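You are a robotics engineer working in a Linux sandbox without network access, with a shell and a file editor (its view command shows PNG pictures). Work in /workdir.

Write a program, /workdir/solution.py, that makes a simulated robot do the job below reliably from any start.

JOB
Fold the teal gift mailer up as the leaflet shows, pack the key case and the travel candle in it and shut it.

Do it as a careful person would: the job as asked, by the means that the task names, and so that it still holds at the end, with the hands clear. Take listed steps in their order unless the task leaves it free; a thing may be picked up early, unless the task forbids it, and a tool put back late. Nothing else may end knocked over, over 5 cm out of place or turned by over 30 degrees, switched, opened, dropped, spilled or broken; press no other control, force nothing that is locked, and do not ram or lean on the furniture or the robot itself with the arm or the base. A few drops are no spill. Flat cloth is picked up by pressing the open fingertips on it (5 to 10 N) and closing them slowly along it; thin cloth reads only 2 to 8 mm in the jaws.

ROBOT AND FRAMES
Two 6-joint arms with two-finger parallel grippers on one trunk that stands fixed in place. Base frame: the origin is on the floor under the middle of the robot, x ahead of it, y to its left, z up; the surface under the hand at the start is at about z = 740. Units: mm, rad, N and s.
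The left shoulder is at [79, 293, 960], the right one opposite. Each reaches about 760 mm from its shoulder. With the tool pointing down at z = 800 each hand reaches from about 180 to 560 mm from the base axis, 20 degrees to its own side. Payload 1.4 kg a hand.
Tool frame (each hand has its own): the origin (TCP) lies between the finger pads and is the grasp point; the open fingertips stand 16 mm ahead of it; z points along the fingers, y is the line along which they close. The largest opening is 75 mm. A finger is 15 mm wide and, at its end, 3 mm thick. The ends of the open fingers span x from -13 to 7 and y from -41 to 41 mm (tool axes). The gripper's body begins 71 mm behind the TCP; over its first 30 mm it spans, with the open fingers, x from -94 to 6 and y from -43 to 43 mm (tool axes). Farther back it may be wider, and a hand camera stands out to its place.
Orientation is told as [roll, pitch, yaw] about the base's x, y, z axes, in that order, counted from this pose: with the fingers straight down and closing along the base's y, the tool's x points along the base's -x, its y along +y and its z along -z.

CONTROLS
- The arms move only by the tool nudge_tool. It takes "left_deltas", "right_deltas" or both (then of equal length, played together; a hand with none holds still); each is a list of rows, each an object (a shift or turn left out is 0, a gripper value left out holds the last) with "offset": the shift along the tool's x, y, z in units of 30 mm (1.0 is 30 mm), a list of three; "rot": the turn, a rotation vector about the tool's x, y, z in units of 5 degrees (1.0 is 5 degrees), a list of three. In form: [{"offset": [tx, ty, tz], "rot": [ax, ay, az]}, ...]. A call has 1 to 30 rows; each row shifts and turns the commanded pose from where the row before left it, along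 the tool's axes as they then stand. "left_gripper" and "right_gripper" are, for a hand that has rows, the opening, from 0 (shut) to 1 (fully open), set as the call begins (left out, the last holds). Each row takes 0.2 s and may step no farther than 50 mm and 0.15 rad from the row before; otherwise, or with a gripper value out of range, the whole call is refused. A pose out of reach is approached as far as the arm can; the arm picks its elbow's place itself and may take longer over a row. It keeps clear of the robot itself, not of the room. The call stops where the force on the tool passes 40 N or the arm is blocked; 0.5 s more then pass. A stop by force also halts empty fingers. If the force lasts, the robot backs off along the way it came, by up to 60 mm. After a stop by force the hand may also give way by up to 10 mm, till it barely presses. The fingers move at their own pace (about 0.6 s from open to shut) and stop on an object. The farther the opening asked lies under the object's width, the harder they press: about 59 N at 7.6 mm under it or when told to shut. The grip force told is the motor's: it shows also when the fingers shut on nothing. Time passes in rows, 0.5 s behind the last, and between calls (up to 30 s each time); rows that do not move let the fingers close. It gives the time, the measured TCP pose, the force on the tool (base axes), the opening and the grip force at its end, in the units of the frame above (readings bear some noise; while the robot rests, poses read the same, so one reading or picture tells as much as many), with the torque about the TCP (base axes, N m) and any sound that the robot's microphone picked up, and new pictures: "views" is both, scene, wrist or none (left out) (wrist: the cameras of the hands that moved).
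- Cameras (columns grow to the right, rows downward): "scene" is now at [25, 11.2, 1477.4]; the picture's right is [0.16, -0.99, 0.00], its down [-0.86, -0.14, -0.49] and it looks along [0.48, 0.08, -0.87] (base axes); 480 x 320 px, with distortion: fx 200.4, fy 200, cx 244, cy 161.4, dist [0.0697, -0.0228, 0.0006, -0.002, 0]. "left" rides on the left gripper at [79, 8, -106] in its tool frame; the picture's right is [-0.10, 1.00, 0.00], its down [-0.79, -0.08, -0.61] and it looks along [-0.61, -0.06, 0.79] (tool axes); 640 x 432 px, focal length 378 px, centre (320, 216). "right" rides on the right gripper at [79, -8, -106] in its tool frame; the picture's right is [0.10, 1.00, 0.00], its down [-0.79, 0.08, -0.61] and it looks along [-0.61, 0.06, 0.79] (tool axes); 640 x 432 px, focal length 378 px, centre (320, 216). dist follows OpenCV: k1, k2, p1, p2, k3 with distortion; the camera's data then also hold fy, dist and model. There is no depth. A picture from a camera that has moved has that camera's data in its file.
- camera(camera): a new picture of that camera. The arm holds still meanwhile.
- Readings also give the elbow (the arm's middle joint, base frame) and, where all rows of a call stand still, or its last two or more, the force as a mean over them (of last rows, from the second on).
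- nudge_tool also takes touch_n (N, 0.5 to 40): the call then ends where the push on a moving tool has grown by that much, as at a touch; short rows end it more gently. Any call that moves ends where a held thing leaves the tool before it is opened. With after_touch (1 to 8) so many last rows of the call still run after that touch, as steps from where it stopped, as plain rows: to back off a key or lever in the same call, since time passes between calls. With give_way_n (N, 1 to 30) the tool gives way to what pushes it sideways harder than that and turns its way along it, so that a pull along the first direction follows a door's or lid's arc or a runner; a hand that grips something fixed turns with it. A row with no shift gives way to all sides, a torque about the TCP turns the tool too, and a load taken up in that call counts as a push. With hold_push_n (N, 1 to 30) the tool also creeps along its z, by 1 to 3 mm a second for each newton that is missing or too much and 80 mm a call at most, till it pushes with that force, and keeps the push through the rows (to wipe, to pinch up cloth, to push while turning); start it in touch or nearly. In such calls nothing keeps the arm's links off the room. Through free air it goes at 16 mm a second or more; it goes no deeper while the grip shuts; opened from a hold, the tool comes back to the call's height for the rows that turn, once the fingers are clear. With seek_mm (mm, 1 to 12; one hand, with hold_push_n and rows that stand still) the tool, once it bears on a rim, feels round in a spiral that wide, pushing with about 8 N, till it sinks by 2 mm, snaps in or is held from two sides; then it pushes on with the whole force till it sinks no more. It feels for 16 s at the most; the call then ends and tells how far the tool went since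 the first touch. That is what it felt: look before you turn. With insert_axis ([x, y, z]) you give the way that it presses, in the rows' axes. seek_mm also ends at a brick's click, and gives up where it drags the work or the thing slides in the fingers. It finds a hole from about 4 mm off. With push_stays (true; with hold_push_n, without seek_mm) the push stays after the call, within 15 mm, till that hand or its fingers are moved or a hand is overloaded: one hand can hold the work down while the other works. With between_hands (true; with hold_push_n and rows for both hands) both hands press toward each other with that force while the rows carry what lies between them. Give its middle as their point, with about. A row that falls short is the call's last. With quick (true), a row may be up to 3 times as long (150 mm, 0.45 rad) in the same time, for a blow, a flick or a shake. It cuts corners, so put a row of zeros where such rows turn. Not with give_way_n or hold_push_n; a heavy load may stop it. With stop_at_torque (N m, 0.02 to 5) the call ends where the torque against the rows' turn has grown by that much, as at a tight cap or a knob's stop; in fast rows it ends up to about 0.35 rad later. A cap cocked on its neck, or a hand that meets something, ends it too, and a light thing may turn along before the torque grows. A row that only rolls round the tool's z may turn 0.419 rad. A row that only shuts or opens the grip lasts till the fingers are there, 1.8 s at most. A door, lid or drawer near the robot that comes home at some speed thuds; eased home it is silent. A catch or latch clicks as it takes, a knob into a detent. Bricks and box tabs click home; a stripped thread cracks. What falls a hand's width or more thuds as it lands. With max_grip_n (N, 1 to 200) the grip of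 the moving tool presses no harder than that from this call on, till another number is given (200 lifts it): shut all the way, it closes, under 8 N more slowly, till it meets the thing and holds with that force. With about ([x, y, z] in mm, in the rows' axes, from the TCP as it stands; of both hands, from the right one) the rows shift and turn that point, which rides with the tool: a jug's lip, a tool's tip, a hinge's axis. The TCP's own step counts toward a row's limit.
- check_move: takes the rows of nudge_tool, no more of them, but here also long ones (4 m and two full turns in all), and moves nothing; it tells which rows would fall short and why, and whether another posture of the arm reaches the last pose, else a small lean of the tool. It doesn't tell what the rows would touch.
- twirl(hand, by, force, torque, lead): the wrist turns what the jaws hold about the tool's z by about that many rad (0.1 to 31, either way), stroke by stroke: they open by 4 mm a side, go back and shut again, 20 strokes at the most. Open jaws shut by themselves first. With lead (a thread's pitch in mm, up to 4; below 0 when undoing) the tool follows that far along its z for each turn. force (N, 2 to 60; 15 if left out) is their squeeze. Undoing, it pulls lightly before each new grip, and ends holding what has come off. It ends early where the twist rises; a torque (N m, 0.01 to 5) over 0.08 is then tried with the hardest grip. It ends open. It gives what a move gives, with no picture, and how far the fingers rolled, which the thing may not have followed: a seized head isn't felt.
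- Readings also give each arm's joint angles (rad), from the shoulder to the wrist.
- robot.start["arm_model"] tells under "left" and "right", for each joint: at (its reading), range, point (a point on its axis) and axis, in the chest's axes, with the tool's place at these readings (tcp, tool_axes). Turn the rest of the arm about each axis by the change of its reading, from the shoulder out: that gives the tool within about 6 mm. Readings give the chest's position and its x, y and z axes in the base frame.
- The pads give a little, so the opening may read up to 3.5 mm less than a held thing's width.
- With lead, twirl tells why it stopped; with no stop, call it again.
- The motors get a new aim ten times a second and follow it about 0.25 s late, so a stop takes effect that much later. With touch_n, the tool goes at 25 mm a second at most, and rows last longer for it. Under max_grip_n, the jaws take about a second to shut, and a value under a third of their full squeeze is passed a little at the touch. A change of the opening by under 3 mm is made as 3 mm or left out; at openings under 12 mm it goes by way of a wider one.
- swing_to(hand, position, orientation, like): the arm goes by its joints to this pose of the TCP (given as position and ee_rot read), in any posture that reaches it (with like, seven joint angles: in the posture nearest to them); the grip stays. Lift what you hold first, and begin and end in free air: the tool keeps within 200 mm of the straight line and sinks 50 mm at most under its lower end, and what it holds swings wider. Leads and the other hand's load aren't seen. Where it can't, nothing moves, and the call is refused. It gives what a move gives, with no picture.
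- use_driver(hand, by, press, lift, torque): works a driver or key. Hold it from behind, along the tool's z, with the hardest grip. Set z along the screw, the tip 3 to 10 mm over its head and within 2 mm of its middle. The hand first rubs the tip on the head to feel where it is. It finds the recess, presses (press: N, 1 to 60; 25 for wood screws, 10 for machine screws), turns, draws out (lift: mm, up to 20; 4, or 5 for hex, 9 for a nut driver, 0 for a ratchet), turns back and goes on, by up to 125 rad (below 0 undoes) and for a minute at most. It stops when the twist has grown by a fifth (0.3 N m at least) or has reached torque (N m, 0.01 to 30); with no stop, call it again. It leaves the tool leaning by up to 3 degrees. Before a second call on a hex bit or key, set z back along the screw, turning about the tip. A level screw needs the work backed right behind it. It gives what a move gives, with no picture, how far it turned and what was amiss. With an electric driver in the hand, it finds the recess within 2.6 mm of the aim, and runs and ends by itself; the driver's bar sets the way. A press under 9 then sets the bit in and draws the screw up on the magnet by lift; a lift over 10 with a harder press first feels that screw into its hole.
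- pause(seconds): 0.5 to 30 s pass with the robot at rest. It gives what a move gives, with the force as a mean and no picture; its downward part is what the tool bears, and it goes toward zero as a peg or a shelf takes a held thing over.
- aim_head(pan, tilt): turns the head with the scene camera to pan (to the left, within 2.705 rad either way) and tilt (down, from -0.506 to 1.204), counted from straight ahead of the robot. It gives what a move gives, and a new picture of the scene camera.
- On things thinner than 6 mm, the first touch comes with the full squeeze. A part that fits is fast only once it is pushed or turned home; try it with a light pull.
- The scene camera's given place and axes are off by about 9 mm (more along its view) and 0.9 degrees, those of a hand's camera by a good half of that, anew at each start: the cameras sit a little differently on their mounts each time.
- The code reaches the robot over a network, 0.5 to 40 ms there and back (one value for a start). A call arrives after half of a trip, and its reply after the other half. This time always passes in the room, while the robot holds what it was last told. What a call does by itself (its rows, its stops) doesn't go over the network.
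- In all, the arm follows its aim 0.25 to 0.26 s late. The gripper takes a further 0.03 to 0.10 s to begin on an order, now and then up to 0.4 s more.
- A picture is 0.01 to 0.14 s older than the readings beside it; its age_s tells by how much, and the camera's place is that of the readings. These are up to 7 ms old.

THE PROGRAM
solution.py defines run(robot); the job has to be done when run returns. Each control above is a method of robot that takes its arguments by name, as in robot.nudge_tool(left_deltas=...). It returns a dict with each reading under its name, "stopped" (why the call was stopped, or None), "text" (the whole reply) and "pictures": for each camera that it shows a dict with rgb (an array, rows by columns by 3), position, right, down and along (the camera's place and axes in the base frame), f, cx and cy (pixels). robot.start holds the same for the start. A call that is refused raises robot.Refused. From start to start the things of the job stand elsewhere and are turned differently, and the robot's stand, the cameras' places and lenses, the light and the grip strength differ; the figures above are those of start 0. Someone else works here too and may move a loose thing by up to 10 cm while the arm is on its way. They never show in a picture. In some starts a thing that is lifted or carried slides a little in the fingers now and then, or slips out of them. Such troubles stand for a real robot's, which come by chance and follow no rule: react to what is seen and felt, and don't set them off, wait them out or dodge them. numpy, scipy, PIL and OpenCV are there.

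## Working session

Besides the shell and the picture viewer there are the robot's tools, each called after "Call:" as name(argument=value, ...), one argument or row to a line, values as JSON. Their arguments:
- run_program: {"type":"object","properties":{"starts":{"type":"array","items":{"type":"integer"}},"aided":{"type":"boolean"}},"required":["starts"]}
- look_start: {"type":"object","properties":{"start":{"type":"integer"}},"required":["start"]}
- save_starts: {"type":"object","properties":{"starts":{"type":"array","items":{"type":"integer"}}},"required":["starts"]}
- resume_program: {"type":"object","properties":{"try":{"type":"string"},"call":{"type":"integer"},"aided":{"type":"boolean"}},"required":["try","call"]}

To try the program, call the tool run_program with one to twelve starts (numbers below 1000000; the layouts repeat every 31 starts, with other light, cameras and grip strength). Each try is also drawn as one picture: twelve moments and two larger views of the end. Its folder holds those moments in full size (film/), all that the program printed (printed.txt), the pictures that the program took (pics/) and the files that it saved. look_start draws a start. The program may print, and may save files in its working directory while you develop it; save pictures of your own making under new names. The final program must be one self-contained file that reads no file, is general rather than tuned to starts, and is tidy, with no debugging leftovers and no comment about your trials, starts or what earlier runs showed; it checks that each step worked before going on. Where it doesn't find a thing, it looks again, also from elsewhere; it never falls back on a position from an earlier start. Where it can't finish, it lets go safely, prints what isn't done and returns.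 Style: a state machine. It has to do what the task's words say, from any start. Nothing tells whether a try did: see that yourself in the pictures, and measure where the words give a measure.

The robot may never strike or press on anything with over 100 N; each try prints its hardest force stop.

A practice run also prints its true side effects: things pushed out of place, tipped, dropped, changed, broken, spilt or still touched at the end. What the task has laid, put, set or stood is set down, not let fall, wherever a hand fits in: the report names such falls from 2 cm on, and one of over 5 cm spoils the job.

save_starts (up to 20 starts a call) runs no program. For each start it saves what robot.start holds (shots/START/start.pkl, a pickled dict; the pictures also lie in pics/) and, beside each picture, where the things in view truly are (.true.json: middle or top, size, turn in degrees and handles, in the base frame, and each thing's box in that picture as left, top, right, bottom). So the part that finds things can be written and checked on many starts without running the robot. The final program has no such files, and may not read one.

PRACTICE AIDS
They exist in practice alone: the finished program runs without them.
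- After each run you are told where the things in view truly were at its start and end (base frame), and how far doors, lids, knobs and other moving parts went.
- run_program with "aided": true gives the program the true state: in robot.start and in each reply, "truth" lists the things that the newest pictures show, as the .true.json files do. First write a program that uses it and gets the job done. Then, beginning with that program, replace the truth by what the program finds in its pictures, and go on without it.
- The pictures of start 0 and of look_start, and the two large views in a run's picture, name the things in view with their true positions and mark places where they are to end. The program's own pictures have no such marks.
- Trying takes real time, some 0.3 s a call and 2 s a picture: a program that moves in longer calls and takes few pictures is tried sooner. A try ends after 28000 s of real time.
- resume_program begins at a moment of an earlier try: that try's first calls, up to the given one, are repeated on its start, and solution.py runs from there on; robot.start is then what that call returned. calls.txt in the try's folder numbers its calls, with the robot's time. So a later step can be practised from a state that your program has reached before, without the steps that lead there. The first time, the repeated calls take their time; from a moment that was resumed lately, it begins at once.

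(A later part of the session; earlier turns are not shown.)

```bash
cd /workdir && cat dev/lib_geom.py dev/lib_see.py
```

```text
"""Folds the gift mailer as its leaflet shows, packs the travel candle and the key case in it and shuts it.

The flat blank is found with the scene camera and serves as a target for calibrating both arms and all cameras.
From then on a model of the mailer's panels is fitted to a picture after each fold, which checks that fold and
tells the hands where the next one is. The order of the work is the state machine at the end of this file.
"""
import re
from collections import Counter, namedtuple

import numpy as np
import cv2
from scipy.ndimage import map_coordinates
from scipy.optimize import least_squares
from scipy.spatial.transform import Rotation

# ---------------------------------------------------------------- geometry
# Lengths are in mm and angles in degrees, joint angles of the arms in rad.

TABLE = 740.0
SIDE = {'left': 1, 'right': -1}
DOWN = np.diag([-1.0, 1.0, -1.0])


def vec(*a):
    return np.array(a, float)


def unit(v):
    return v / (np.linalg.norm(v, axis=-1, keepdims=True) + 1e-12)


def turn(v):
    """Rotation matrix of a rotation vector in degrees."""
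    return cv2.Rodrigues(np.radians(np.asarray(v, float)))[0]


def turn_of(R):
    """Rotation vector in degrees of a rotation matrix."""
    return np.degrees(Rotation.from_matrix(R).as_rotvec())


def rot_x(a):
    return turn((a, 0, 0))


def rot_y(a):
    return turn((0, a, 0))


def rot_z(a):
    return turn((0, 0, a))


def wrap(a, period=360.0):
    return (a + period / 2) % period - period / 2


def blend(a, b, t):
    """The pose (and push, if any) that lies the share t of the way from a to b."""
    return (a[0] + (b[0] - a[0]) * t, a[1] @ turn(turn_of(a[1].T @ b[1]) * t),
            *(x + (y - x) * t for x, y in zip(a[2:], b[2:])))


def polar(r, a):
    return vec(r * np.cos(np.radians(a)), r * np.sin(np.radians(a)))


# ---------------------------------------------------------------- arm kinematics

JOINT_LOW = vec(-2.583, -1.535, 0.45, -1.535, 0.035, -2.059)
JOINT_HIGH = vec(3.019, 2.059, 3.054, 1.535, 3.106, 2.059)


def arm_ik(hand, p, R):
    """The joint angles at which the tool reads this pose."""
    s = SIDE[hand]
    wrist = p - 44 * R[:, 0] - 166.3 * R[:, 2] - vec(60, 300 * s, 960)
    swing = np.arctan2(wrist[1], wrist[0])
    out = vec(np.cos(swing), np.sin(swing), 0)
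    z = R[:, 2]
    lean = np.arcsin(np.clip(z[1] * out[0] - z[0] * out[1], -1, 1))
    pitch = np.arctan2(-z[2], z @ out)
    r, e = wrist @ out - 20 - 74 * np.cos(pitch), wrist[2] + 74 * np.sin(pitch)
    upper, fore, d = 264.0, np.hypot(245, 60), np.hypot(r, e)
    d = min(d, upper + fore - 0.01)
    q2 = np.pi / 2 - np.arctan2(e, r) - np.arccos((upper ** 2 + d ** 2 - fore ** 2) / (2 * upper * d))
    q3 = np.pi - np.arccos((upper ** 2 + fore ** 2 - d ** 2) / (2 * upper * fore)) + np.arctan2(60, 245)
    x0 = -np.sin(pitch) * out - vec(0, 0, np.cos(pitch))
    roll = np.arctan2(np.cross(x0, R[:, 0]) @ z, x0 @ R[:, 0])
    return vec(-s * swing, q2, q3, pitch - q2 - q3 + np.pi / 2, np.pi / 2 + s * lean, -s * roll)


def arm_chain(hand, q, longer=(0, 0, 0)):
    """Shoulder, elbow, wrist, wrist centre and the tool pose at these joint angles."""
    s, a = SIDE[hand], np.degrees(q)
    R = rot_z(-s * a[0])
    shoulder = vec(60, 300 * s, 960) + 20 * R[:, 0]
    R = R @ rot_y(a[1])
    elbow = shoulder + (264 + longer[0]) * R[:, 2]
    R = R @ rot_y(a[2] - 90)
    wrist = elbow + R @ vec(245 + longer[1], 0, 60)
    R = R @ rot_y(a[3] - 90)
    centre = wrist - (74 + longer[2]) * R[:, 2]
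    R = R @ rot_x(s * (a[4] - 90)) @ rot_z(s * a[5]) @ DOWN
    return shoulder, elbow, wrist, centre, (centre + R @ vec(44, 0, 166.3), R)


# What separates the read pose from the true one: joint offsets, flex under gravity, link lengths,
# shift and tilt of the arm's foot, shift and turn of the hand. Usual values and their spread:
ERROR_MEAN = np.r_[np.zeros(6), 0.4, -0.5, 1.1, np.zeros(14)]
ERROR_SPREAD = np.r_[0.7, 0.8, 1.0, 2.0, 1.5, 4.0, 0.4, 0.8, 0.4, 1, 1, 0.5, 5, 4, 3, 0.4, 0.4, 0.8, 0.8, 1.2, 0.5, 0.5, 0.3]
BACKLASH = np.radians([0.13, 0.04, 0.03, 0.07, 0.08, 0.05])


def true_pose(hand, q, way, err):
    """The tool's true pose at the read joint angles q, which were reached going this way."""
    q = q + np.radians(err[:6]) - BACKLASH * way
    fore = q[1] + q[2] - np.pi / 2
    load = np.cumsum([0.25 * np.cos(fore + q[3]), 0.6 * np.cos(fore), 0.9 * np.sin(q[1])])
    q[1:4] += np.radians(err[6:9] * vec(load[2], load[1], 4 * load[0]))
    p, R = arm_chain(hand, q, err[9:12])[-1]
    foot, tilt = vec(60, 300 * SIDE[hand], 960), turn((err[15], err[16], 0))
    return foot + tilt @ (p + R @ err[17:20] - foot) + err[12:15], tilt @ R @ turn(err[20:23])


# ---------------------------------------------------------------- the hand

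TIP = 14.6      # how far the fingertips stand ahead of the TCP
FINGER_EDGE = np.array([(8.7, 20.2, -48.8), (8.6, 19.1, -46), (8.7, 6.1, -14.9), (6.5, 2.5, TIP),
                        (6.5, 0, TIP), (-6.7, 0, TIP), (-34, 0, -25)])
HAND_CORNERS = np.array([(x, y, z) for x in (-94, 9) for y in (-43, 43) for z in (-49, -101)] + [(0, 0, TIP)])
MOUNT_AXES = {'left': np.array([[-0.0973, -0.7871, -0.6091], [0.9953, -0.0769, -0.0597], [0, -0.612, 0.7909]]),
              'right': np.array([[0.0973, -0.7871, -0.6091], [0.9953, 0.0769, 0.0597], [0, -0.612, 0.7909]])}


# ---------------------------------------------------------------- the mailer
# Its frame: origin on the table under the middle of the floor, x to its right wall, y to its lid.

CARD = 2.6


def mirrored(half):
    return half + [(-x, y) for x, y in half[::-1] if x]


def make_panels():
    """name: (parent, a point of the crease, its axis, outline). The outlines lie in the flat blank."""
    notch = [(10.5 * np.sin(a), -110 + 10.5 * np.cos(a)) for a in np.radians([0, 30, 60, 90])]
    corner = [(49.9 + 22 * np.cos(a), 240.4 + 22 * np.sin(a)) for a in np.radians([0, 22, 45, 68, 90])]
    panels = {
        'floor': (None, (0, 0), (1, 0), mirrored([(88.2, -51.5), (88.2, 51.5)])),
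        'front': ('floor', (0, -51.5), (-1, 0), mirrored(notch + [(85, -110), (85, -51.5)])),
        'back': ('floor', (0, 51.5), (1, 0), mirrored([(85, 51.5), (85, 110.4)])),
        'lid': ('back', (0, 110.4), (1, 0), mirrored([(76.9, 110.4), (76.9, 210.3)])),
        'tuck': ('lid', (0, 210.3), (1, 0), mirrored([(71.9, 210.3)] + corner))}
    ear = [(85, 54.8), (128.5, 54.8), (131.8, 58), (131.8, 92.3), (107, 106.6), (85, 108.1)]
    wing = [(76.9, 113), (84, 113.8), (92, 117.2), (104, 126), (114, 137), (126.3, 155), (126.3, 185.7), (76.9, 203.3)]
    for s in (1, -1):
        for name, parent, x, outline in (
                ('outer', 'floor', 88.2, [(88.2, -52.6), (147.4, -52.6), (147.4, 52.6), (88.2, 52.6)]),
                ('top', ('outer', s), 147.4, [(147.4, -48.6), (154.1, -48.3), (154.1, 48.3), (147.4, 48.6)]),
                ('inner', ('top', s), 154.1, [(154.1, -48.3), (210.4, -45.5), (210.4, 45.5), (154.1, 48.3)]),
                ('front ear', 'front', 85, [(x, -y) for x, y in ear[::-1]]),
                ('back ear', 'back', 85, ear),
                ('wing', 'lid', 76.9, wing)):
            panels[name, s] = (parent, (s * x, 0), (0, -s), [(s * a, b) for a, b in outline[::s]])
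    return {n: (parent, vec(*at, CARD / 2), vec(*axis, 0), np.array(outline, float))
            for n, (parent, at, axis, outline) in panels.items()}


PANELS = make_panels()
CREASES = list(PANELS)[1:]


def panel_frames(angles):
    """For each panel the turn and shift that take it from the flat blank to its folded place."""
    frames = {'floor': (np.eye(3), np.zeros(3))}
    for name in CREASES:
        parent, at, axis, _ = PANELS[name]
        (R, t), fold = frames[parent], turn(axis * angles[name])
        frames[name] = R @ fold, t + R @ (at - fold @ at)
    return frames


def box_frame(place):
    """Origin and axes of the mailer at the place (x, y, yaw)."""
    return vec(place[0], place[1], TABLE), rot_z(place[2])


# ---------------------------------------------------------------- pictures

class View:
    """A picture with its camera. Hand cameras are placed by the arm's calibration."""

    def __init__(self, picture, arm=None):
        self.rgb = picture['rgb']
        self.f = vec(picture['f'], picture.get('fy', picture['f']))
        self.centre = vec(picture['cx'], picture['cy'])
        self.dist = np.array(picture.get('dist', np.zeros(5)), float)
        self.arm = arm
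        self.pos = np.array(picture['position'], float)
        self.axes = np.stack([picture['right'], picture['down'], picture['along']], 1)
        if arm:
            self.q, self.way, self.width = arm.q.copy(), arm.way.copy(), arm.width
            self.pos, self.axes = arm.camera_pose(self.q, self.way)
        image = self.rgb.astype(np.float32)
        bright = image.reshape(-1, 3)[::7]
        bright = bright[bright[:, 0] >= np.percentile(bright[:, 0], 93)].mean(0)
        self.image = image / bright
        self.grey = self.image.mean(-1)
        self.red = self.image[..., 0]
        self.hue = (self.image[..., 1:].mean(-1) - self.red) / (self.grey + 0.03)

    def project(self, points, pos=None, axes=None):
        local = (points - (self.pos if pos is None else pos)) @ (self.axes if axes is None else axes)
        uv = local[..., :2] / np.maximum(local[..., 2:], 5.0)
        if self.dist.any():
            r2 = np.minimum((uv ** 2).sum(-1, keepdims=True), 3.5)
            uv = uv * (1 + r2 * (self.dist[0] + r2 * self.dist[1]))
        return uv * self.f + self.centre

    def sample(self, layer, uv):
        return map_coordinates(layer, [uv[..., 1], uv[..., 0]], order=1, cval=np.nan)

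    def top_view(self, layer, grid):
        """The layer as it lies on a grid of points in the room; NaN outside the picture."""
        uv = self.project(grid).astype(np.float32)
        return cv2.remap(layer, uv[..., 0], uv[..., 1], cv2.INTER_LINEAR, borderValue=(np.nan,) * 3)


def plane_grid(centre, half, step, z):
    line = np.arange(-half, half + 0.1, step)
    x, y = np.meshgrid(centre[0] + line, centre[1] + line)
    return np.stack([x, y, np.full_like(x, z)], -1)


def image_normals(view, points, tangents, pos, axes):
    """Where these points of an edge lie in the picture, and the edge's normals there."""
    uv = view.project(points, pos, axes)
    t = unit(view.project(points + 0.1 * tangents, pos, axes) - uv)
    return uv, np.c_[-t[:, 1], t[:, 0]]


def find_steps(view, layer, uv, normals, radius):
    """Along each normal: where the layer rises most, and by how much."""
    s = np.arange(-radius - 2, radius + 2.1, 0.5)
    values = view.sample(layer, uv[:, None] + normals[:, None] * s[:, None])
    rise = np.nan_to_num(values[:, 4:] - values[:, :-4])
    k = rise.argmax(1)
    inside = (k > 0) & (k < rise.shape[1] - 1)
    k, i = np.clip(k, 1, rise.shape[1] - 2), np.arange(len(k))
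    a, b, c = rise[i, k - 1], rise[i, k], rise[i, k + 1]
    offset = s[k + 2] + 0.25 * np.clip((c - a) / (2 * b - a - c + 1e-9), -1, 1)
    return uv + normals * offset[:, None], b * inside


def robust_step(residual, size, scale, spread, so_far):
    """One damped Gauss-Newton step; gives the step, the information matrix and the residuals."""
    r = residual(np.zeros(size))
    J = np.stack([(residual(0.01 * e) - r) / 0.01 for e in np.eye(size)], 1)
    step = np.zeros(size)
    for _ in range(4):
        w = 1 / (scale ** 2 + (r + J @ step) ** 2)
        info = (J.T * w) @ J
        step = np.linalg.solve(info + np.diag(spread ** -2.0), -(J.T * w) @ r - so_far / spread ** 2)
    return step, info, r + J @ step


def fit_mount(hand, views):
    """Where the camera sits on the hand, from the fingers' outline. None if they don't show clearly."""
    nominal = vec(79.47, 7.72 * SIDE[hand], -105.76)
    x, spread = np.zeros(6), vec(4, 4, 4, 0.5, 0.5, 0.5)

    def mount(x):
        return nominal + x[:3], turn(x[3:]) @ MOUNT_AXES[hand]

    for radius in (45, 35, 25, 15, 8, 4, 3, 3):
        found = []
        for view in views:
            points, tangents = [], []
            for s in (1, -1):
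                edge = (FINGER_EDGE + (0, view.width / 2, 0)) * (1, s, 1)
                for a, b, n in zip(edge[:-1], edge[1:], (0, 14, 10, 2, 6, 14)):
                    points += [a + (b - a) * (k + 1) / (n + 1) for k in range(n)]
                    tangents += [s * unit(b - a)] * n
            points = np.array(points)
            uv, normals = image_normals(view, points, np.array(tangents), *mount(x))
            at, rise = find_steps(view, view.image[..., 1], uv, normals, radius)
            good = (rise > 0.1) & (view.sample(view.image[..., 1], at - 2 * normals) < 0.42)
            found.append((view, points[good], normals[good], at[good]))
        step, _, r = robust_step(lambda d: np.concatenate(
            [((v.project(p, *mount(x + d)) - at) * n).sum(1) for v, p, n, at in found]), 6, radius / 4, spread, x)
        x = x + step
    return mount(x) if (np.abs(r) < 1).sum() > 55 * len(views) else None


def blank_mask(step, half, yaw):
    mask = np.zeros((2 * half + 1,) * 2, np.uint8)
    for _, _, _, outline in PANELS.values():
        cv2.fillPoly(mask, [np.round((outline @ rot_z(yaw)[:2, :2].T / step + half) * 8).astype(np.int32)], 1, shift=3)
    return mask


def search_blank(view, centre, within, yaws, step=4.0):
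    """The flat blank's (x, y, yaw) near centre that fits the picture best, and the share of it in view."""
    half = int(290 / step)
    grid = plane_grid(centre, half * step + step * np.ceil(within / step), step, TABLE + CARD)
    hue, grey = view.top_view(view.hue, grid), view.top_view(view.grey, grid)
    teal = hue > 0.4
    vote = teal.astype(np.float32) - ((hue < 0.2) & (grey > 0.55))
    best = None
    for yaw in yaws:
        mask = blank_mask(step, half, yaw)
        rim = cv2.dilate(mask, np.ones((7, 7), np.uint8)) - mask
        _, score, _, (i, j) = cv2.minMaxLoc(cv2.matchTemplate(vote, mask.astype(np.float32) - rim, cv2.TM_CCORR))
        if best is None or score > best[0]:
            seen = (teal[j:j + len(mask), i:i + len(mask)] * mask).sum() / mask.sum()
            best = (score, vec(*grid[j + half, i + half, :2], yaw), seen)
    return best[1], best[2]


def blank_rim():
    """Points on the flat blank's rim that have open table beside them, with the rim's direction."""
    mask, points, tangents = blank_mask(0.5, 600, 0), [], []
    for _, _, _, outline in PANELS.values():
        for a, b in zip(outline, np.roll(outline, -1, 0)):
            length, t = np.linalg.norm(b - a), unit(b - a)
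            for d in np.arange(1.5, length - 1.4, 2.5):
                beside = np.round((a + t * d + np.outer((1.5, 5), (t[1], -t[0]))) * 2 + 600).astype(int)
                if not mask[beside[:, 1], beside[:, 0]].any() and not (abs(a[0]) > 210 and abs(a[1] + t[1] * d) < 12):
                    points.append((*(a + t * d), CARD))
                    tangents.append((*t, 0))
    return np.array(points), np.array(tangents)


RIM = blank_rim()


def camera_over_blank(view, place):
    """The camera's pose in the flat blank's frame and its information matrix, or None."""
    origin, axes = box_frame(place)
    pos, R = axes.T @ (view.pos - origin), axes.T @ view.axes
    x, spread = np.zeros(6), vec(25, 25, 15, 5, 5, 5) if view.arm else vec(25, 25, 12, 0.6, 0.6, 3)
    for radius in (24, 16, 10, 6, 4, 3, 3) if view.arm else (6, 4, 3, 2, 2):
        uv, normals = image_normals(view, *RIM, pos + x[:3], turn(x[3:]) @ R)
        at, rise = find_steps(view, view.red, uv, normals, radius)
        good = (rise > 0.15) & (view.sample(view.hue, at - min(radius, 3) * normals) > 0.35) \
            & (view.sample(view.grey, at + min(radius, 5) * normals) > 0.45)
        if good.sum() < 40:
            return None
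        step, info, r = robust_step(lambda d: ((view.project(RIM[0][good], pos + (x + d)[:3], turn((x + d)[3:]) @ R)
                                                - at[good]) * normals[good]).sum(1), 6, radius / 4, spread, x)
        x = x + step
    if (np.abs(r) < 1).sum() < max(50, 0.7 * len(r)):
        return None
    return pos + x[:3], turn(x[3:]) @ R, info
```

View /workdir/runs/093_start70/film.png

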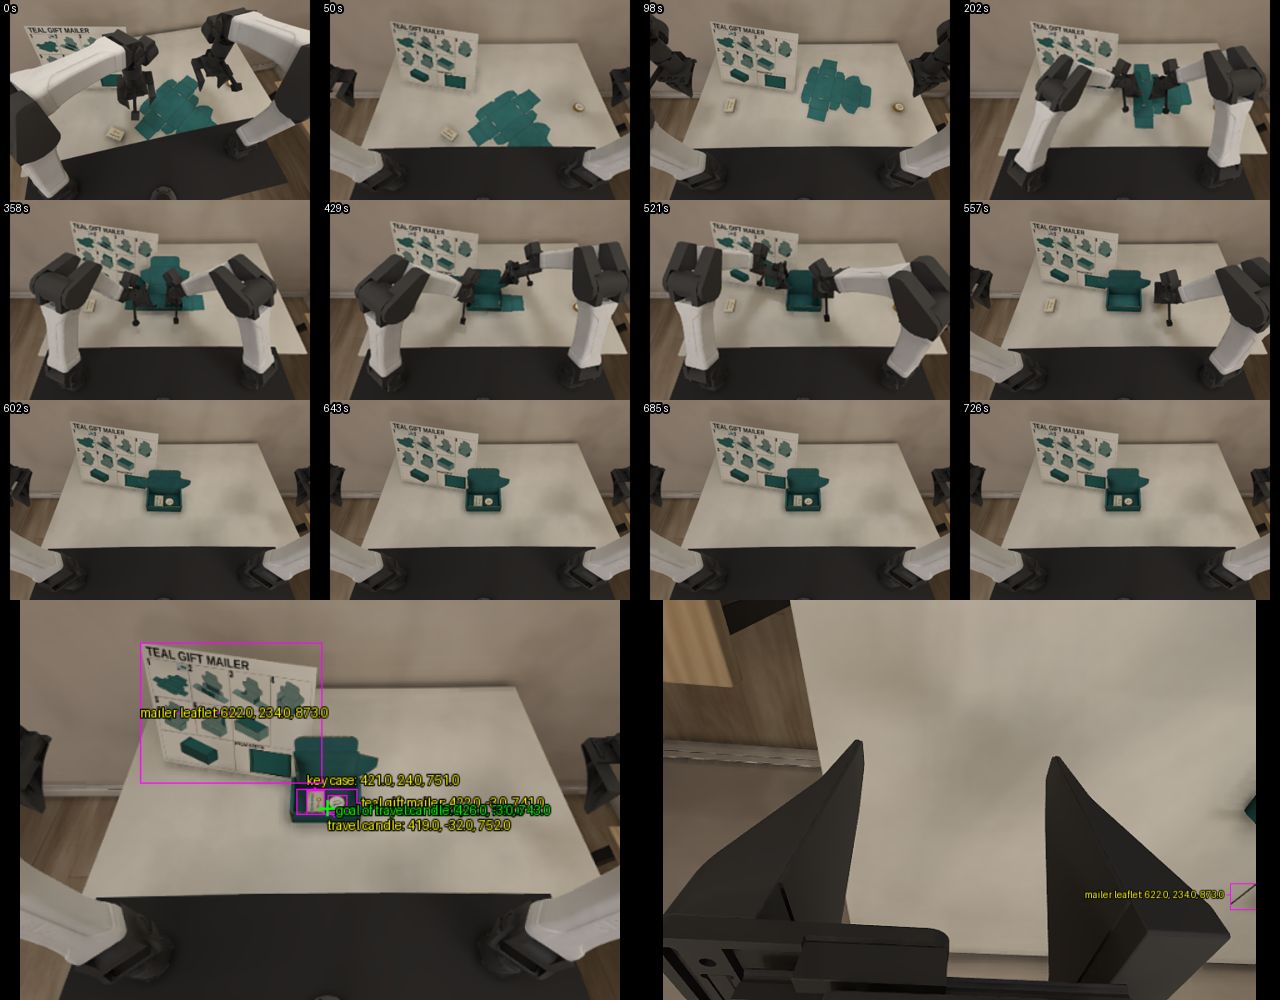

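```bash
cd /workdir && ls -la runs/093_start70 runs/093_start34 runs/093_start71; cat dev/dbg.py; cat dev/mk.sh; cat dev/x.py; cat dev/y.py; df -h /workdir | tail -1; nproc
```

```text
runs/093_start34:
total 1308
drwxr-xr-x   2 agent agent    4096 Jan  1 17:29 .
drwxr-xr-x 206 agent agent   12288 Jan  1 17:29 ..
-rw-r--r--   1 agent agent   10263 Jan  1  1970 calls.txt
-rw-r--r--   1 agent agent 1171970 Jan  1  1970 film.png
-rw-r--r--   1 agent agent     474 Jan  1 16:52 printed.txt
-rw-r--r--   1 agent agent  104943 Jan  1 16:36 solution.py
-rw-r--r--   1 agent agent   24262 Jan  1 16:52 trace.txt

runs/093_start70:
total 1192
drwxr-xr-x   2 agent agent    4096 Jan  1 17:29 .
drwxr-xr-x 206 agent agent   12288 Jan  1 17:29 ..
-rw-r--r--   1 agent agent    8274 Jan  1  1970 calls.txt
-rw-r--r--   1 agent agent 1064033 Jan  1  1970 film.png
-rw-r--r--   1 agent agent     292 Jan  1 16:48 printed.txt
-rw-r--r--   1 agent agent  104943 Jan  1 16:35 solution.py
-rw-r--r--   1 agent agent   14980 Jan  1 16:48 trace.txt

runs/093_start71:
total 22832
drwxr-xr-x   2 agent agent     4096 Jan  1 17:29 .
drwxr-xr-x 206 agent agent    12288 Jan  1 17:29 ..
-rw-r--r--   1 agent agent     4633 Jan  1  1970 calls.txt
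-rw-r--r--   1 agent agent  1129782 Jan  1  1970 film.png
-rw-r--r--   1 agent agent 22103610 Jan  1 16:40 log.pkl
-rw-r--r--   1 agent agent     2662 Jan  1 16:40 printed.txt
-rw-r--r--   1 agent agent   104943 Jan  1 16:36 solution.py
-rw-r--r--   1 agent agent     4580 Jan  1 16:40 trace.txt


# ---------------------------------------------------------------- development only
import pickle, os, copy
np.set_printoptions(precision=1, suppress=True, linewidth=170)
LOG = []; PICS = []; TRUTH = {}
NAMES = {'front wall': 'front', 'back wall': 'back', 'lid': 'lid', 'tuck flap': 'tuck'}
for _w, _s in (('left', -1), ('right', 1)):
    NAMES.update({f'{_w} {a}': (b, _s) for a, b in (('outer wall', 'outer'), ('wall top', 'top'), ('inner wall', 'inner'), ('front ear', 'front ear'), ('back ear', 'back ear'), ('lid wing', 'wing'))})
def short(c): return c[:2] if isinstance(c, str) else ''.join(w[0] for w in c[0].split()) + 'LR'[c[1] > 0]
DUMMY = {h + k: v for h in SIDE for k, v in (('_position', (330, 300 * SIDE[h], 900)), ('_ee_rot', (0, 0, 0)), ('_width', 0), ('_contact_force', (0, 0, 0)))}
class Spy:
    def __init__(s, robot):
        s.r = robot; s.start = dict(DUMMY, **robot.start); s.Refused = robot.Refused; s.n = 0; s.body = s.job = None; s.time = 0; s.eat(robot.start)
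    def eat(s, r):
        s.time = r.get('time', s.time)
        for t in r.get('truth') or []: TRUTH[t['name'].replace('teal gift mailer', '').strip()] = dict(t, n=s.n)
        for l in r.get('text', '').split('\n'):
            if s.n and ('sound' in l or 'heard' in l or 'click' in l or 'thud' in l): note('   SOUND', s.n + OFFSET[0], l[:150])
    def __getattr__(s, name):
        def call(**kw):
            r = getattr(s.r, name)(**kw); s.n += 1; s.eat(r)
            e = dict(n=s.n + OFFSET[0], name=name, reply={k: v for k, v in r.items() if k != 'pictures'})
            if s.body: e['arms'] = {a.name: dict(sent=a.sent, goal=a.goal, way=a.way.copy(), lead=a.lead.copy(), err=a.err.copy(), mount=a.mount, q=a.q, width=a.width) for a in s.body.arms}
            if s.job:
                e['job'] = copy.deepcopy({k: v for k, v in s.job.__dict__.items() if k not in ('body', 'left', 'right', 'arms', 'play', 'spy', 'series', 'items', 'only', 'mishaps') and not callable(v)})
                e['items'] = [dict(i.__dict__) for i in s.job.items]; e['body'] = dict(head_fix=s.body.head_fix, clicks=s.body.clicks)
            e['kw'] = kw; LOG.append(e)
            for c, p in (r.get('pictures') or {}).items(): PICS.append(dict(p, cam=c, log=len(LOG) - 1, n=s.n + OFFSET[0]))
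            return r
        return call
def true_angles(since=-1): return {c: TRUTH[n]['now'] for n, c in NAMES.items() if n in TRUTH and TRUTH[n]['n'] > since}
def true_place(n):
    t = TRUTH['']; P = [(0, 0)]; Q = [t['centre'][:2]]
    for name, c in NAMES.items():
        if name in TRUTH and TRUTH[name]['n'] == t['n'] and PANELS[c][0] == 'floor': P.append(PANELS[c][1][:2]); Q.append(TRUTH[name]['pivot'][:2])
    P, Q = np.array(P, float), np.array(Q, float)
    return least_squares(lambda x: np.r_[(P @ rot_z(x[2])[:2, :2].T + x[:2] - Q).ravel(), x[2] - t['yaw']], vec(*t['centre'][:2], t['yaw'])).x
def dump(): pickle.dump((LOG, PICS), open('log.pkl', 'wb'))
OFFSET = [0]
import builtins
FILE = []
def note(*a):
    FILE.append(' '.join(f'{x:.2f}' if isinstance(x, float) else str(x) for x in a)); open('trace.txt', 'w').write('\n'.join(FILE) + '\n')
class Dev(Machine):
    quiet = False; only = ()
    def __init__(s, robot):
        s.spy = Spy(robot); Machine.__init__(s, s.spy); s.spy.body = s.body; s.spy.job = s; s.bias = np.zeros(3)
    def trace(s, label, *more):
        if s.quiet: return
        a = true_angles(s.spy.n - 1); t = TRUTH.get('', {})
        if label in ('==', 'FAIL', 'attempt'): return note(label, s.spy.n + OFFSET[0], *more)
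        note(f'{s.spy.n + OFFSET[0]} {s.spy.time:.0f}s', label, *more, ' '.join(f'{short(c)}={v:.0f}' for c, v in a.items() if abs(v) > 1.6 and (not s.only or short(c) in s.only)), '|', *((true_place(0), t['tilt'] or '') if t.get('n') == s.spy.n else ()),
              *(vec(*TRUTH[i.name]['centre'], TRUTH[i.name]['yaw']) for i in s.items if any(m is i.name for m in more) and i.name in TRUTH))
    def checkpoint(s, name): print('CHECKPOINT', name, 'call', s.spy.n + OFFSET[0])
    def restore(s, run, call):
        log = pickle.load(open(f'/workdir/runs/{run}/log.pkl', 'rb'))[0]; e = [e for e in log if e['n'] == call][0]; OFFSET[0] = call
        s.__dict__.update(e.get('job', {})); s.body.__dict__.update(e.get('body', {}))
        for i, d in zip(s.items, e.get('items', ())): i.__dict__.update(d)
        for a in s.arms:
            a.__dict__.update(e['arms'][a.name]); a.q_goal = a.joints_for(a.goal)
            if 'now the measured' in str([x for x in log if x['n'] == call][0]['reply'].get('stopped')): print('RESTORED AT A STOP')
            a.update([x for x in log if x['n'] <= call and 'left_position' in x['reply']][-1]['reply'])
def run(robot):
    job = Dev(robot)
    try: experiment(job)
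    except Failure as e: print('FAIL', e)
    finally: dump()
#!/bin/bash
# mk.sh exp.py : library + debug + experiment -> solution.py
cd /workdir; cat dev/lib_geom.py dev/lib_see.py dev/lib_fit.py dev/lib_arm.py dev/lib_open.py dev/lib_job.py $(ls dev/lib_run.py 2>/dev/null) dev/dbg.py $1 > solution.py; python3 -m py_compile solution.py
def experiment(j):
    j.run()
def experiment(j):
    j.restore('089_start34',172)
    for a in j.arms: a.restart(a.read)
    arm=j.right; site=j.site(arm); clicks=j.body.clicks
    def astride(opening, z, roll=0.0, clear=0.0, push=0.0):
        w = 89.5 + clear + (60 - z) * np.tan(np.radians(roll))
        return site.goal(-10, w, z, 0, 30, -roll, (0, opening / 2), (0, 0, -push))
    j.play(arm.path(17).to(astride(17, 25, 0, 1.5, -1), step=4).wait(1)); j.trace('again',arm.width)
    for roll, push in ((7, -1), (11, 3), (14, 6), (17, 8), (12,9)):
        if j.body.clicks == clicks:
            j.play(arm.path().to(astride(17, 25, roll, 0, push), turn_step=1.2))
            j.trace('roll', roll, site.tip((0, -8.5)), arm.width)
    j.angles.update({('top', -arm.side): 80, ('inner', -arm.side): 99})
    j.play(arm.path(44).to(site.goal(-10, 85, 25, 0, 30, 0)).wait(2).shift((0, 0, 60), step=24)); j.trace('out')
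    j.release_lid(j.left); j.hands_off(); j.look_over('back',('outer',1)); j.press_side(arm,clicks)
/dev/vda        252G  2.8G   79G   4% /
2
```

```bash
cd /workdir && grep -n "== .* shut" runs/093_start34/trace.txt | head -2; awk '/== .* tuck_flap/{f=1} f' runs/093_start34/trace.txt | cut -c1-220 | head -50; cat /tmp/u1.py
```

```text
181:== 360 shut
206:== 397 shut
== 338 tuck_flap
341 635s wall held [-17.4  80.1  47.7] 8.80 fr=90 ba=89 tL=94 iL=86 wL=96 oR=90 tR=93 iR=87 wR=96 | [472.3 -81.7 -89.4] 
342 635s fit [472.7 -83.2 -89.7] 0.86 fr=90 ba=89 oL=90 tL=94 wL=96 oR=90 wR=96 | [472.2 -81.6 -89.3] 
344 641s tuck held [ 53.9  51.2 198.1] 2.00 fr=90 ba=89 li=-2 tu=3 oL=90 tL=94 wL=96 oR=90 wR=96 | [472.2 -81.6 -89.3] 
345 643s tuck over [ 44.1  53.7 191.2] 2.00 fr=90 ba=88 li=-4 tu=38 oL=90 tL=94 wL=96 oR=90 wR=96 | [472.2 -81.6 -89.3] 
346 645s tuck over [ 39.   52.7 171.3] 2.00 fr=90 ba=87 li=-8 tu=76 oL=90 tL=94 wL=96 oR=90 wR=96 | [472.2 -81.6 -89.3] 
347 646s tuck over [ 38.3  49.9 149.3] 2.00 fr=90 ba=86 li=-4 tu=106 oL=90 tL=94 wL=96 oR=90 wR=96 | [476.2 -82.6 -91.3] 
351 655s free fr=90 ba=90 tu=56 oL=90 tL=94 wL=96 oR=90 wR=96 | [473.8 -81.6 -89.3] 
358 668s fit [402.   19.6 -90. ] 0.93 0 37 fr=90 ba=90 tu=56 tL=94 iL=86 wL=96 oR=90 tR=94 iR=86 wR=96 | [401.7  21.8 -89.9] 
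360 672s side view {'lid': 3, 'tuck': 56} 0.97 fr=90 ba=90 tu=56 tL=94 iL=86 beL=89 wL=96 oR=90 tR=94 iR=86 wR=96 | [401.7  21.8 -89.9] 
== 360 shut
364 678s over tuck [  5.7  11.5 198.8] fr=90 ba=90 tu=56 tL=94 iL=86 beL=89 wL=96 oR=90 tR=94 iR=86 wR=96 | [401.7  21.8 -89.9] 
365 680s down 3 56 [  7.9  11.5 184.3] [ 12.7 181.7] fr=90 ba=90 tu=63 tL=94 iL=86 beL=89 wL=96 oR=90 tR=94 iR=86 wR=96 | [401.7  21.8 -89.9] 
366 681s down 6 75 [  2.   11.9 169.3] [  1.8 167.1] fr=90 ba=90 tu=62 tL=94 iL=86 beL=89 wL=96 oR=90 tR=94 iR=86 wR=96 | [401.7  21.8 -89.9] 
367 682s down 8 92 [  1.6  11.8 160. ] [ -2.  153.5] fr=90 ba=90 tu=72 tL=94 iL=86 beL=89 wL=96 oR=90 tR=94 iR=86 wR=96 | [401.6  21.3 -89.7] 
368 683s down 9 108 [  2.8  12.1 146.4] [ -0.4 141.9] fr=90 ba=90 li=-2 tu=86 tL=94 iL=86 beL=89 wL=96 oR=90 tR=94 iR=86 wR=96 | [401.6  21.3 -89.7] 
369 685s beak 11.00 [ 36.8  11.7 140.2] [ 38.3 135. ] 53.40 [ 66.7 103.5  39.7] fr=90 ba=90 li=5 tu=92 tL=94 iL=86 beL=89 wL=96 oR=90 tR=94 iR=86 wR=96 | [401.4  21.3 -89.6] 
370 686s beak 20.50 [ 26.2  11.2 137. ] [ 26.1 131.7] 53.40 [64.2 68.1 39.7] fr=90 ba=91 li=12 tu=94 tL=94 iL=86 beL=90 wL=96 oR=90 tR=94 iR=86 wR=96 | [401.3  20.5 -89.4] 
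371 687s beak 30.00 [ 16.3  10.6 132.2] [ 14.7 126.6] 53.40 [58.8 32.8 40.7] fr=90 ba=91 li=20 tu=96 tL=94 iL=86 beL=90 wL=96 oR=90 tR=94 iR=86 wR=96 | [402.3  20.  -88.9] 
372 689s beak 39.50 [  6.8  10.3 125.9] [  4.2 119.6] 53.40 [55.8 19.9 39.4] fr=90 ba=91 li=27 tu=98 tL=94 iL=86 beL=90 wL=96 oR=90 tR=94 iR=86 wR=96 | [401.6  19.3 -88.3] 
373 690s beak 49.00 [ -4.2   9.4 116.1] [ -4.9 111. ] 53.40 [56.7 19.7 39. ] fr=90 ba=91 li=38 tu=97 tL=94 iL=86 beL=90 wL=96 oR=90 tR=94 iR=86 wR=96 | [402.4  18.  -87.8] 
374 691s beak 58.50 [-14.1   9.  102.4] [-12.5 101. ] 53.40 [58.  19.2 38.9] fr=90 ba=91 li=50 tu=94 tL=94 iL=86 beL=90 wL=96 oR=90 tR=94 iR=86 wR=96 | [403.9  16.8 -87.2] 
375 692s beak 68.00 [-17.6   9.3  95.1] [-18.4  89.8] 53.40 [58.7 18.8 38.8] fr=90 ba=91 li=55 tu=93 tL=94 iL=86 beL=90 wL=96 oR=90 tR=94 iR=86 wR=96 | [404.4  16.3 -87.1] 
376 695s tuck let go [ 12.1   4.2 123.4] fr=90 ba=90 li=35 tu=89 tL=94 iL=86 beL=89 wL=96 oR=90 tR=94 iR=86 wR=96 | [407.7  15.5 -87.2] 5
378 700s shut [ 51.2  -4.5 115. ] fr=90 ba=88 li=59 tu=88 tL=94 iL=86 beL=89 wL=96 oR=90 tR=94 iR=86 wR=96 | [403.5   6.3 -89.4] 44
379 710s pressed [ 51.1  -4.7 114.7] fr=91 ba=88 li=59 tu=88 tL=94 iL=86 beL=89 wL=96 oR=90 tR=94 iR=86 wR=96 | [403.    6.  -89.5] 45
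382 716s fit [510.   28.6 -91.2] 0.00 114 fr=90 ba=89 li=19 tu=83 oL=90 tL=94 iL=86 beL=89 wL=96 oR=90 tR=93 wR=96 |
382 716s fit [624.   22.6 -88.8] 0.00 114 fr=90 ba=89 li=19 tu=83 oL=90 tL=94 iL=86 beL=89 wL=96 oR=90 tR=93 wR=96 |
386 719s fit [510.   28.6 -91.2] 0.00 114 fr=90 ba=89 li=19 tu=83 oL=90 tL=94 iL=86 beL=89 wL=96 oR=90 tR=93 wR=96 |
386 719s fit [624.   22.6 -88.8] 0.00 114 fr=90 ba=89 li=19 tu=83 oL=90 tL=94 iL=86 beL=89 wL=96 oR=90 tR=93 wR=96 |
390 723s fit [504.   37.6 -90. ] 0.00 120 fr=90 ba=89 li=19 tu=83 oL=90 tL=94 iL=86 beL=89 wL=96 oR=90 tR=93 wR=96 | [275.  491.    4.4] 57
390 723s fit [621.   43.6 -91.2] 0.00 120 fr=90 ba=89 li=19 tu=83 oL=90 tL=94 iL=86 beL=89 wL=96 oR=90 tR=93 wR=96 | [275.  491.    4.4] 57
394 728s fit [486.   -4.4 -90. ] 0.00 120 fr=90 ba=89 li=21 tu=83 oL=90 tL=94 iL=86 beL=89 wL=96 oR=90 tR=93 iR=87 wR=96 |
394 728s fit [588.  -22.4 -90. ] 0.00 120 fr=90 ba=89 li=21 tu=83 oL=90 tL=94 iL=86 beL=89 wL=96 oR=90 tR=93 iR=87 wR=96 |
FAIL 395 the mailer is not to be made out
== 397 shut
398 731s fit [522.   19.6 -90. ] 0.00 114 89 fr=90 ba=89 li=21 tu=83 oL=90 tL=94 iL=86 beL=89 wL=96 oR=90 tR=93 wR=96 |
398 731s fit [645.   22.6 -90. ] 0.00 114 89 fr=90 ba=89 li=21 tu=83 oL=90 tL=94 iL=86 beL=89 wL=96 oR=90 tR=93 wR=96 |
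402 734s fit [522.   19.6 -90. ] 0.00 114 89 fr=90 ba=89 li=21 tu=83 oL=90 tL=94 iL=86 beL=89 wL=96 oR=90 tR=93 wR=96 |
402 734s fit [645.   22.6 -90. ] 0.00 114 89 fr=90 ba=89 li=21 tu=83 oL=90 tL=94 iL=86 beL=89 wL=96 oR=90 tR=93 wR=96 |
406 738s fit [513.   25.6 -91.2] 0.00 108 89 fr=90 ba=89 li=21 tu=83 oL=90 tL=94 iL=86 beL=89 wL=96 oR=90 tR=93 wR=96 | [277.8 489.6   4.6] 57
406 738s fit [609.   43.6 -91.2] 0.00 108 89 fr=90 ba=89 li=21 tu=83 oL=90 tL=94 iL=86 beL=89 wL=96 oR=90 tR=93 wR=96 | [277.8 489.6   4.6] 57
410 743s fit [498.    7.6 -91.2] 0.00 102 89 fr=90 ba=89 li=22 tu=83 oL=90 tL=94 iL=86 beL=89 wL=96 oR=90 tR=93 iR=87 wR=96 |
410 743s fit [594.    7.6 -91.2] 0.00 102 89 fr=90 ba=89 li=22 tu=83 oL=90 tL=94 iL=86 beL=89 wL=96 oR=90 tR=93 iR=87 wR=96 |
FAIL 411 the mailer is not to be made out
== 413 shut
414 746s fit [525.   19.6 -90. ] 0.00 108 89 fr=90 ba=89 li=22 tu=83 oL=90 tL=94 iL=86 beL=89 wL=96 oR=90 tR=93 wR=96 |
414 746s fit [648.   19.6 -90. ] 0.00 108 89 fr=90 ba=89 li=22 tu=83 oL=90 tL=94 iL=86 beL=89 wL=96 oR=90 tR=93 wR=96 |
418 750s fit [525.   19.6 -90. ] 0.00 108 89 fr=90 ba=89 li=22 tu=83 oL=90 tL=94 iL=86 beL=89 wL=96 oR=90 tR=93 wR=96 |
418 750s fit [648.   19.6 -90. ] 0.00 108 89 fr=90 ba=89 li=22 tu=83 oL=90 tL=94 iL=86 beL=89 wL=96 oR=90 tR=93 wR=96 |
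import glob,re,numpy as np
for d in sorted(glob.glob('/workdir/runs/08[379]_start*/trace.txt')+glob.glob('/workdir/runs/093_start*/trace.txt')):
    T=open(d).read().split('\n'); i=[k for k,t in enumerate(T) if re.match(r'== \d+ shut',t)]
    if not i: continue
    g=lambda t,n:int((re.search(rf' {n}=(-?\d+)',t) or [0,0])[1])
    sv=[t for t in T[:i[0]] if 'side view' in t][-1]; est=re.search(r"'lid': (-?\d+), 'tuck': (\d+)",sv)
    line=f"{d[14:25]} est {est[1]:>2}/{est[2]} true {g(sv,'li')}/{g(sv,'tu')} |"
    for t in T[i[0]+2:i[0]+7]:
        m=re.search(r'\[([^\]]*)\]',t)
        if not m: break
        p=np.array(m[1].split(),float); li,tu=g(t,'li'),g(t,'tu')
        cr=np.array([51.5-99.9*np.sin(np.radians(li)),60.2+99.9*np.cos(np.radians(li))]); v=p[[0,2]]-cr; a=np.radians(90+li+tu)
        line+=f" {li:>2}/{tu:<3}"+(f"r{v@[np.cos(a),np.sin(a)]:.0f},{v@[np.sin(a),-np.cos(a)]:<+3.0f}" if ' down ' in t else '')
    print(line)
```

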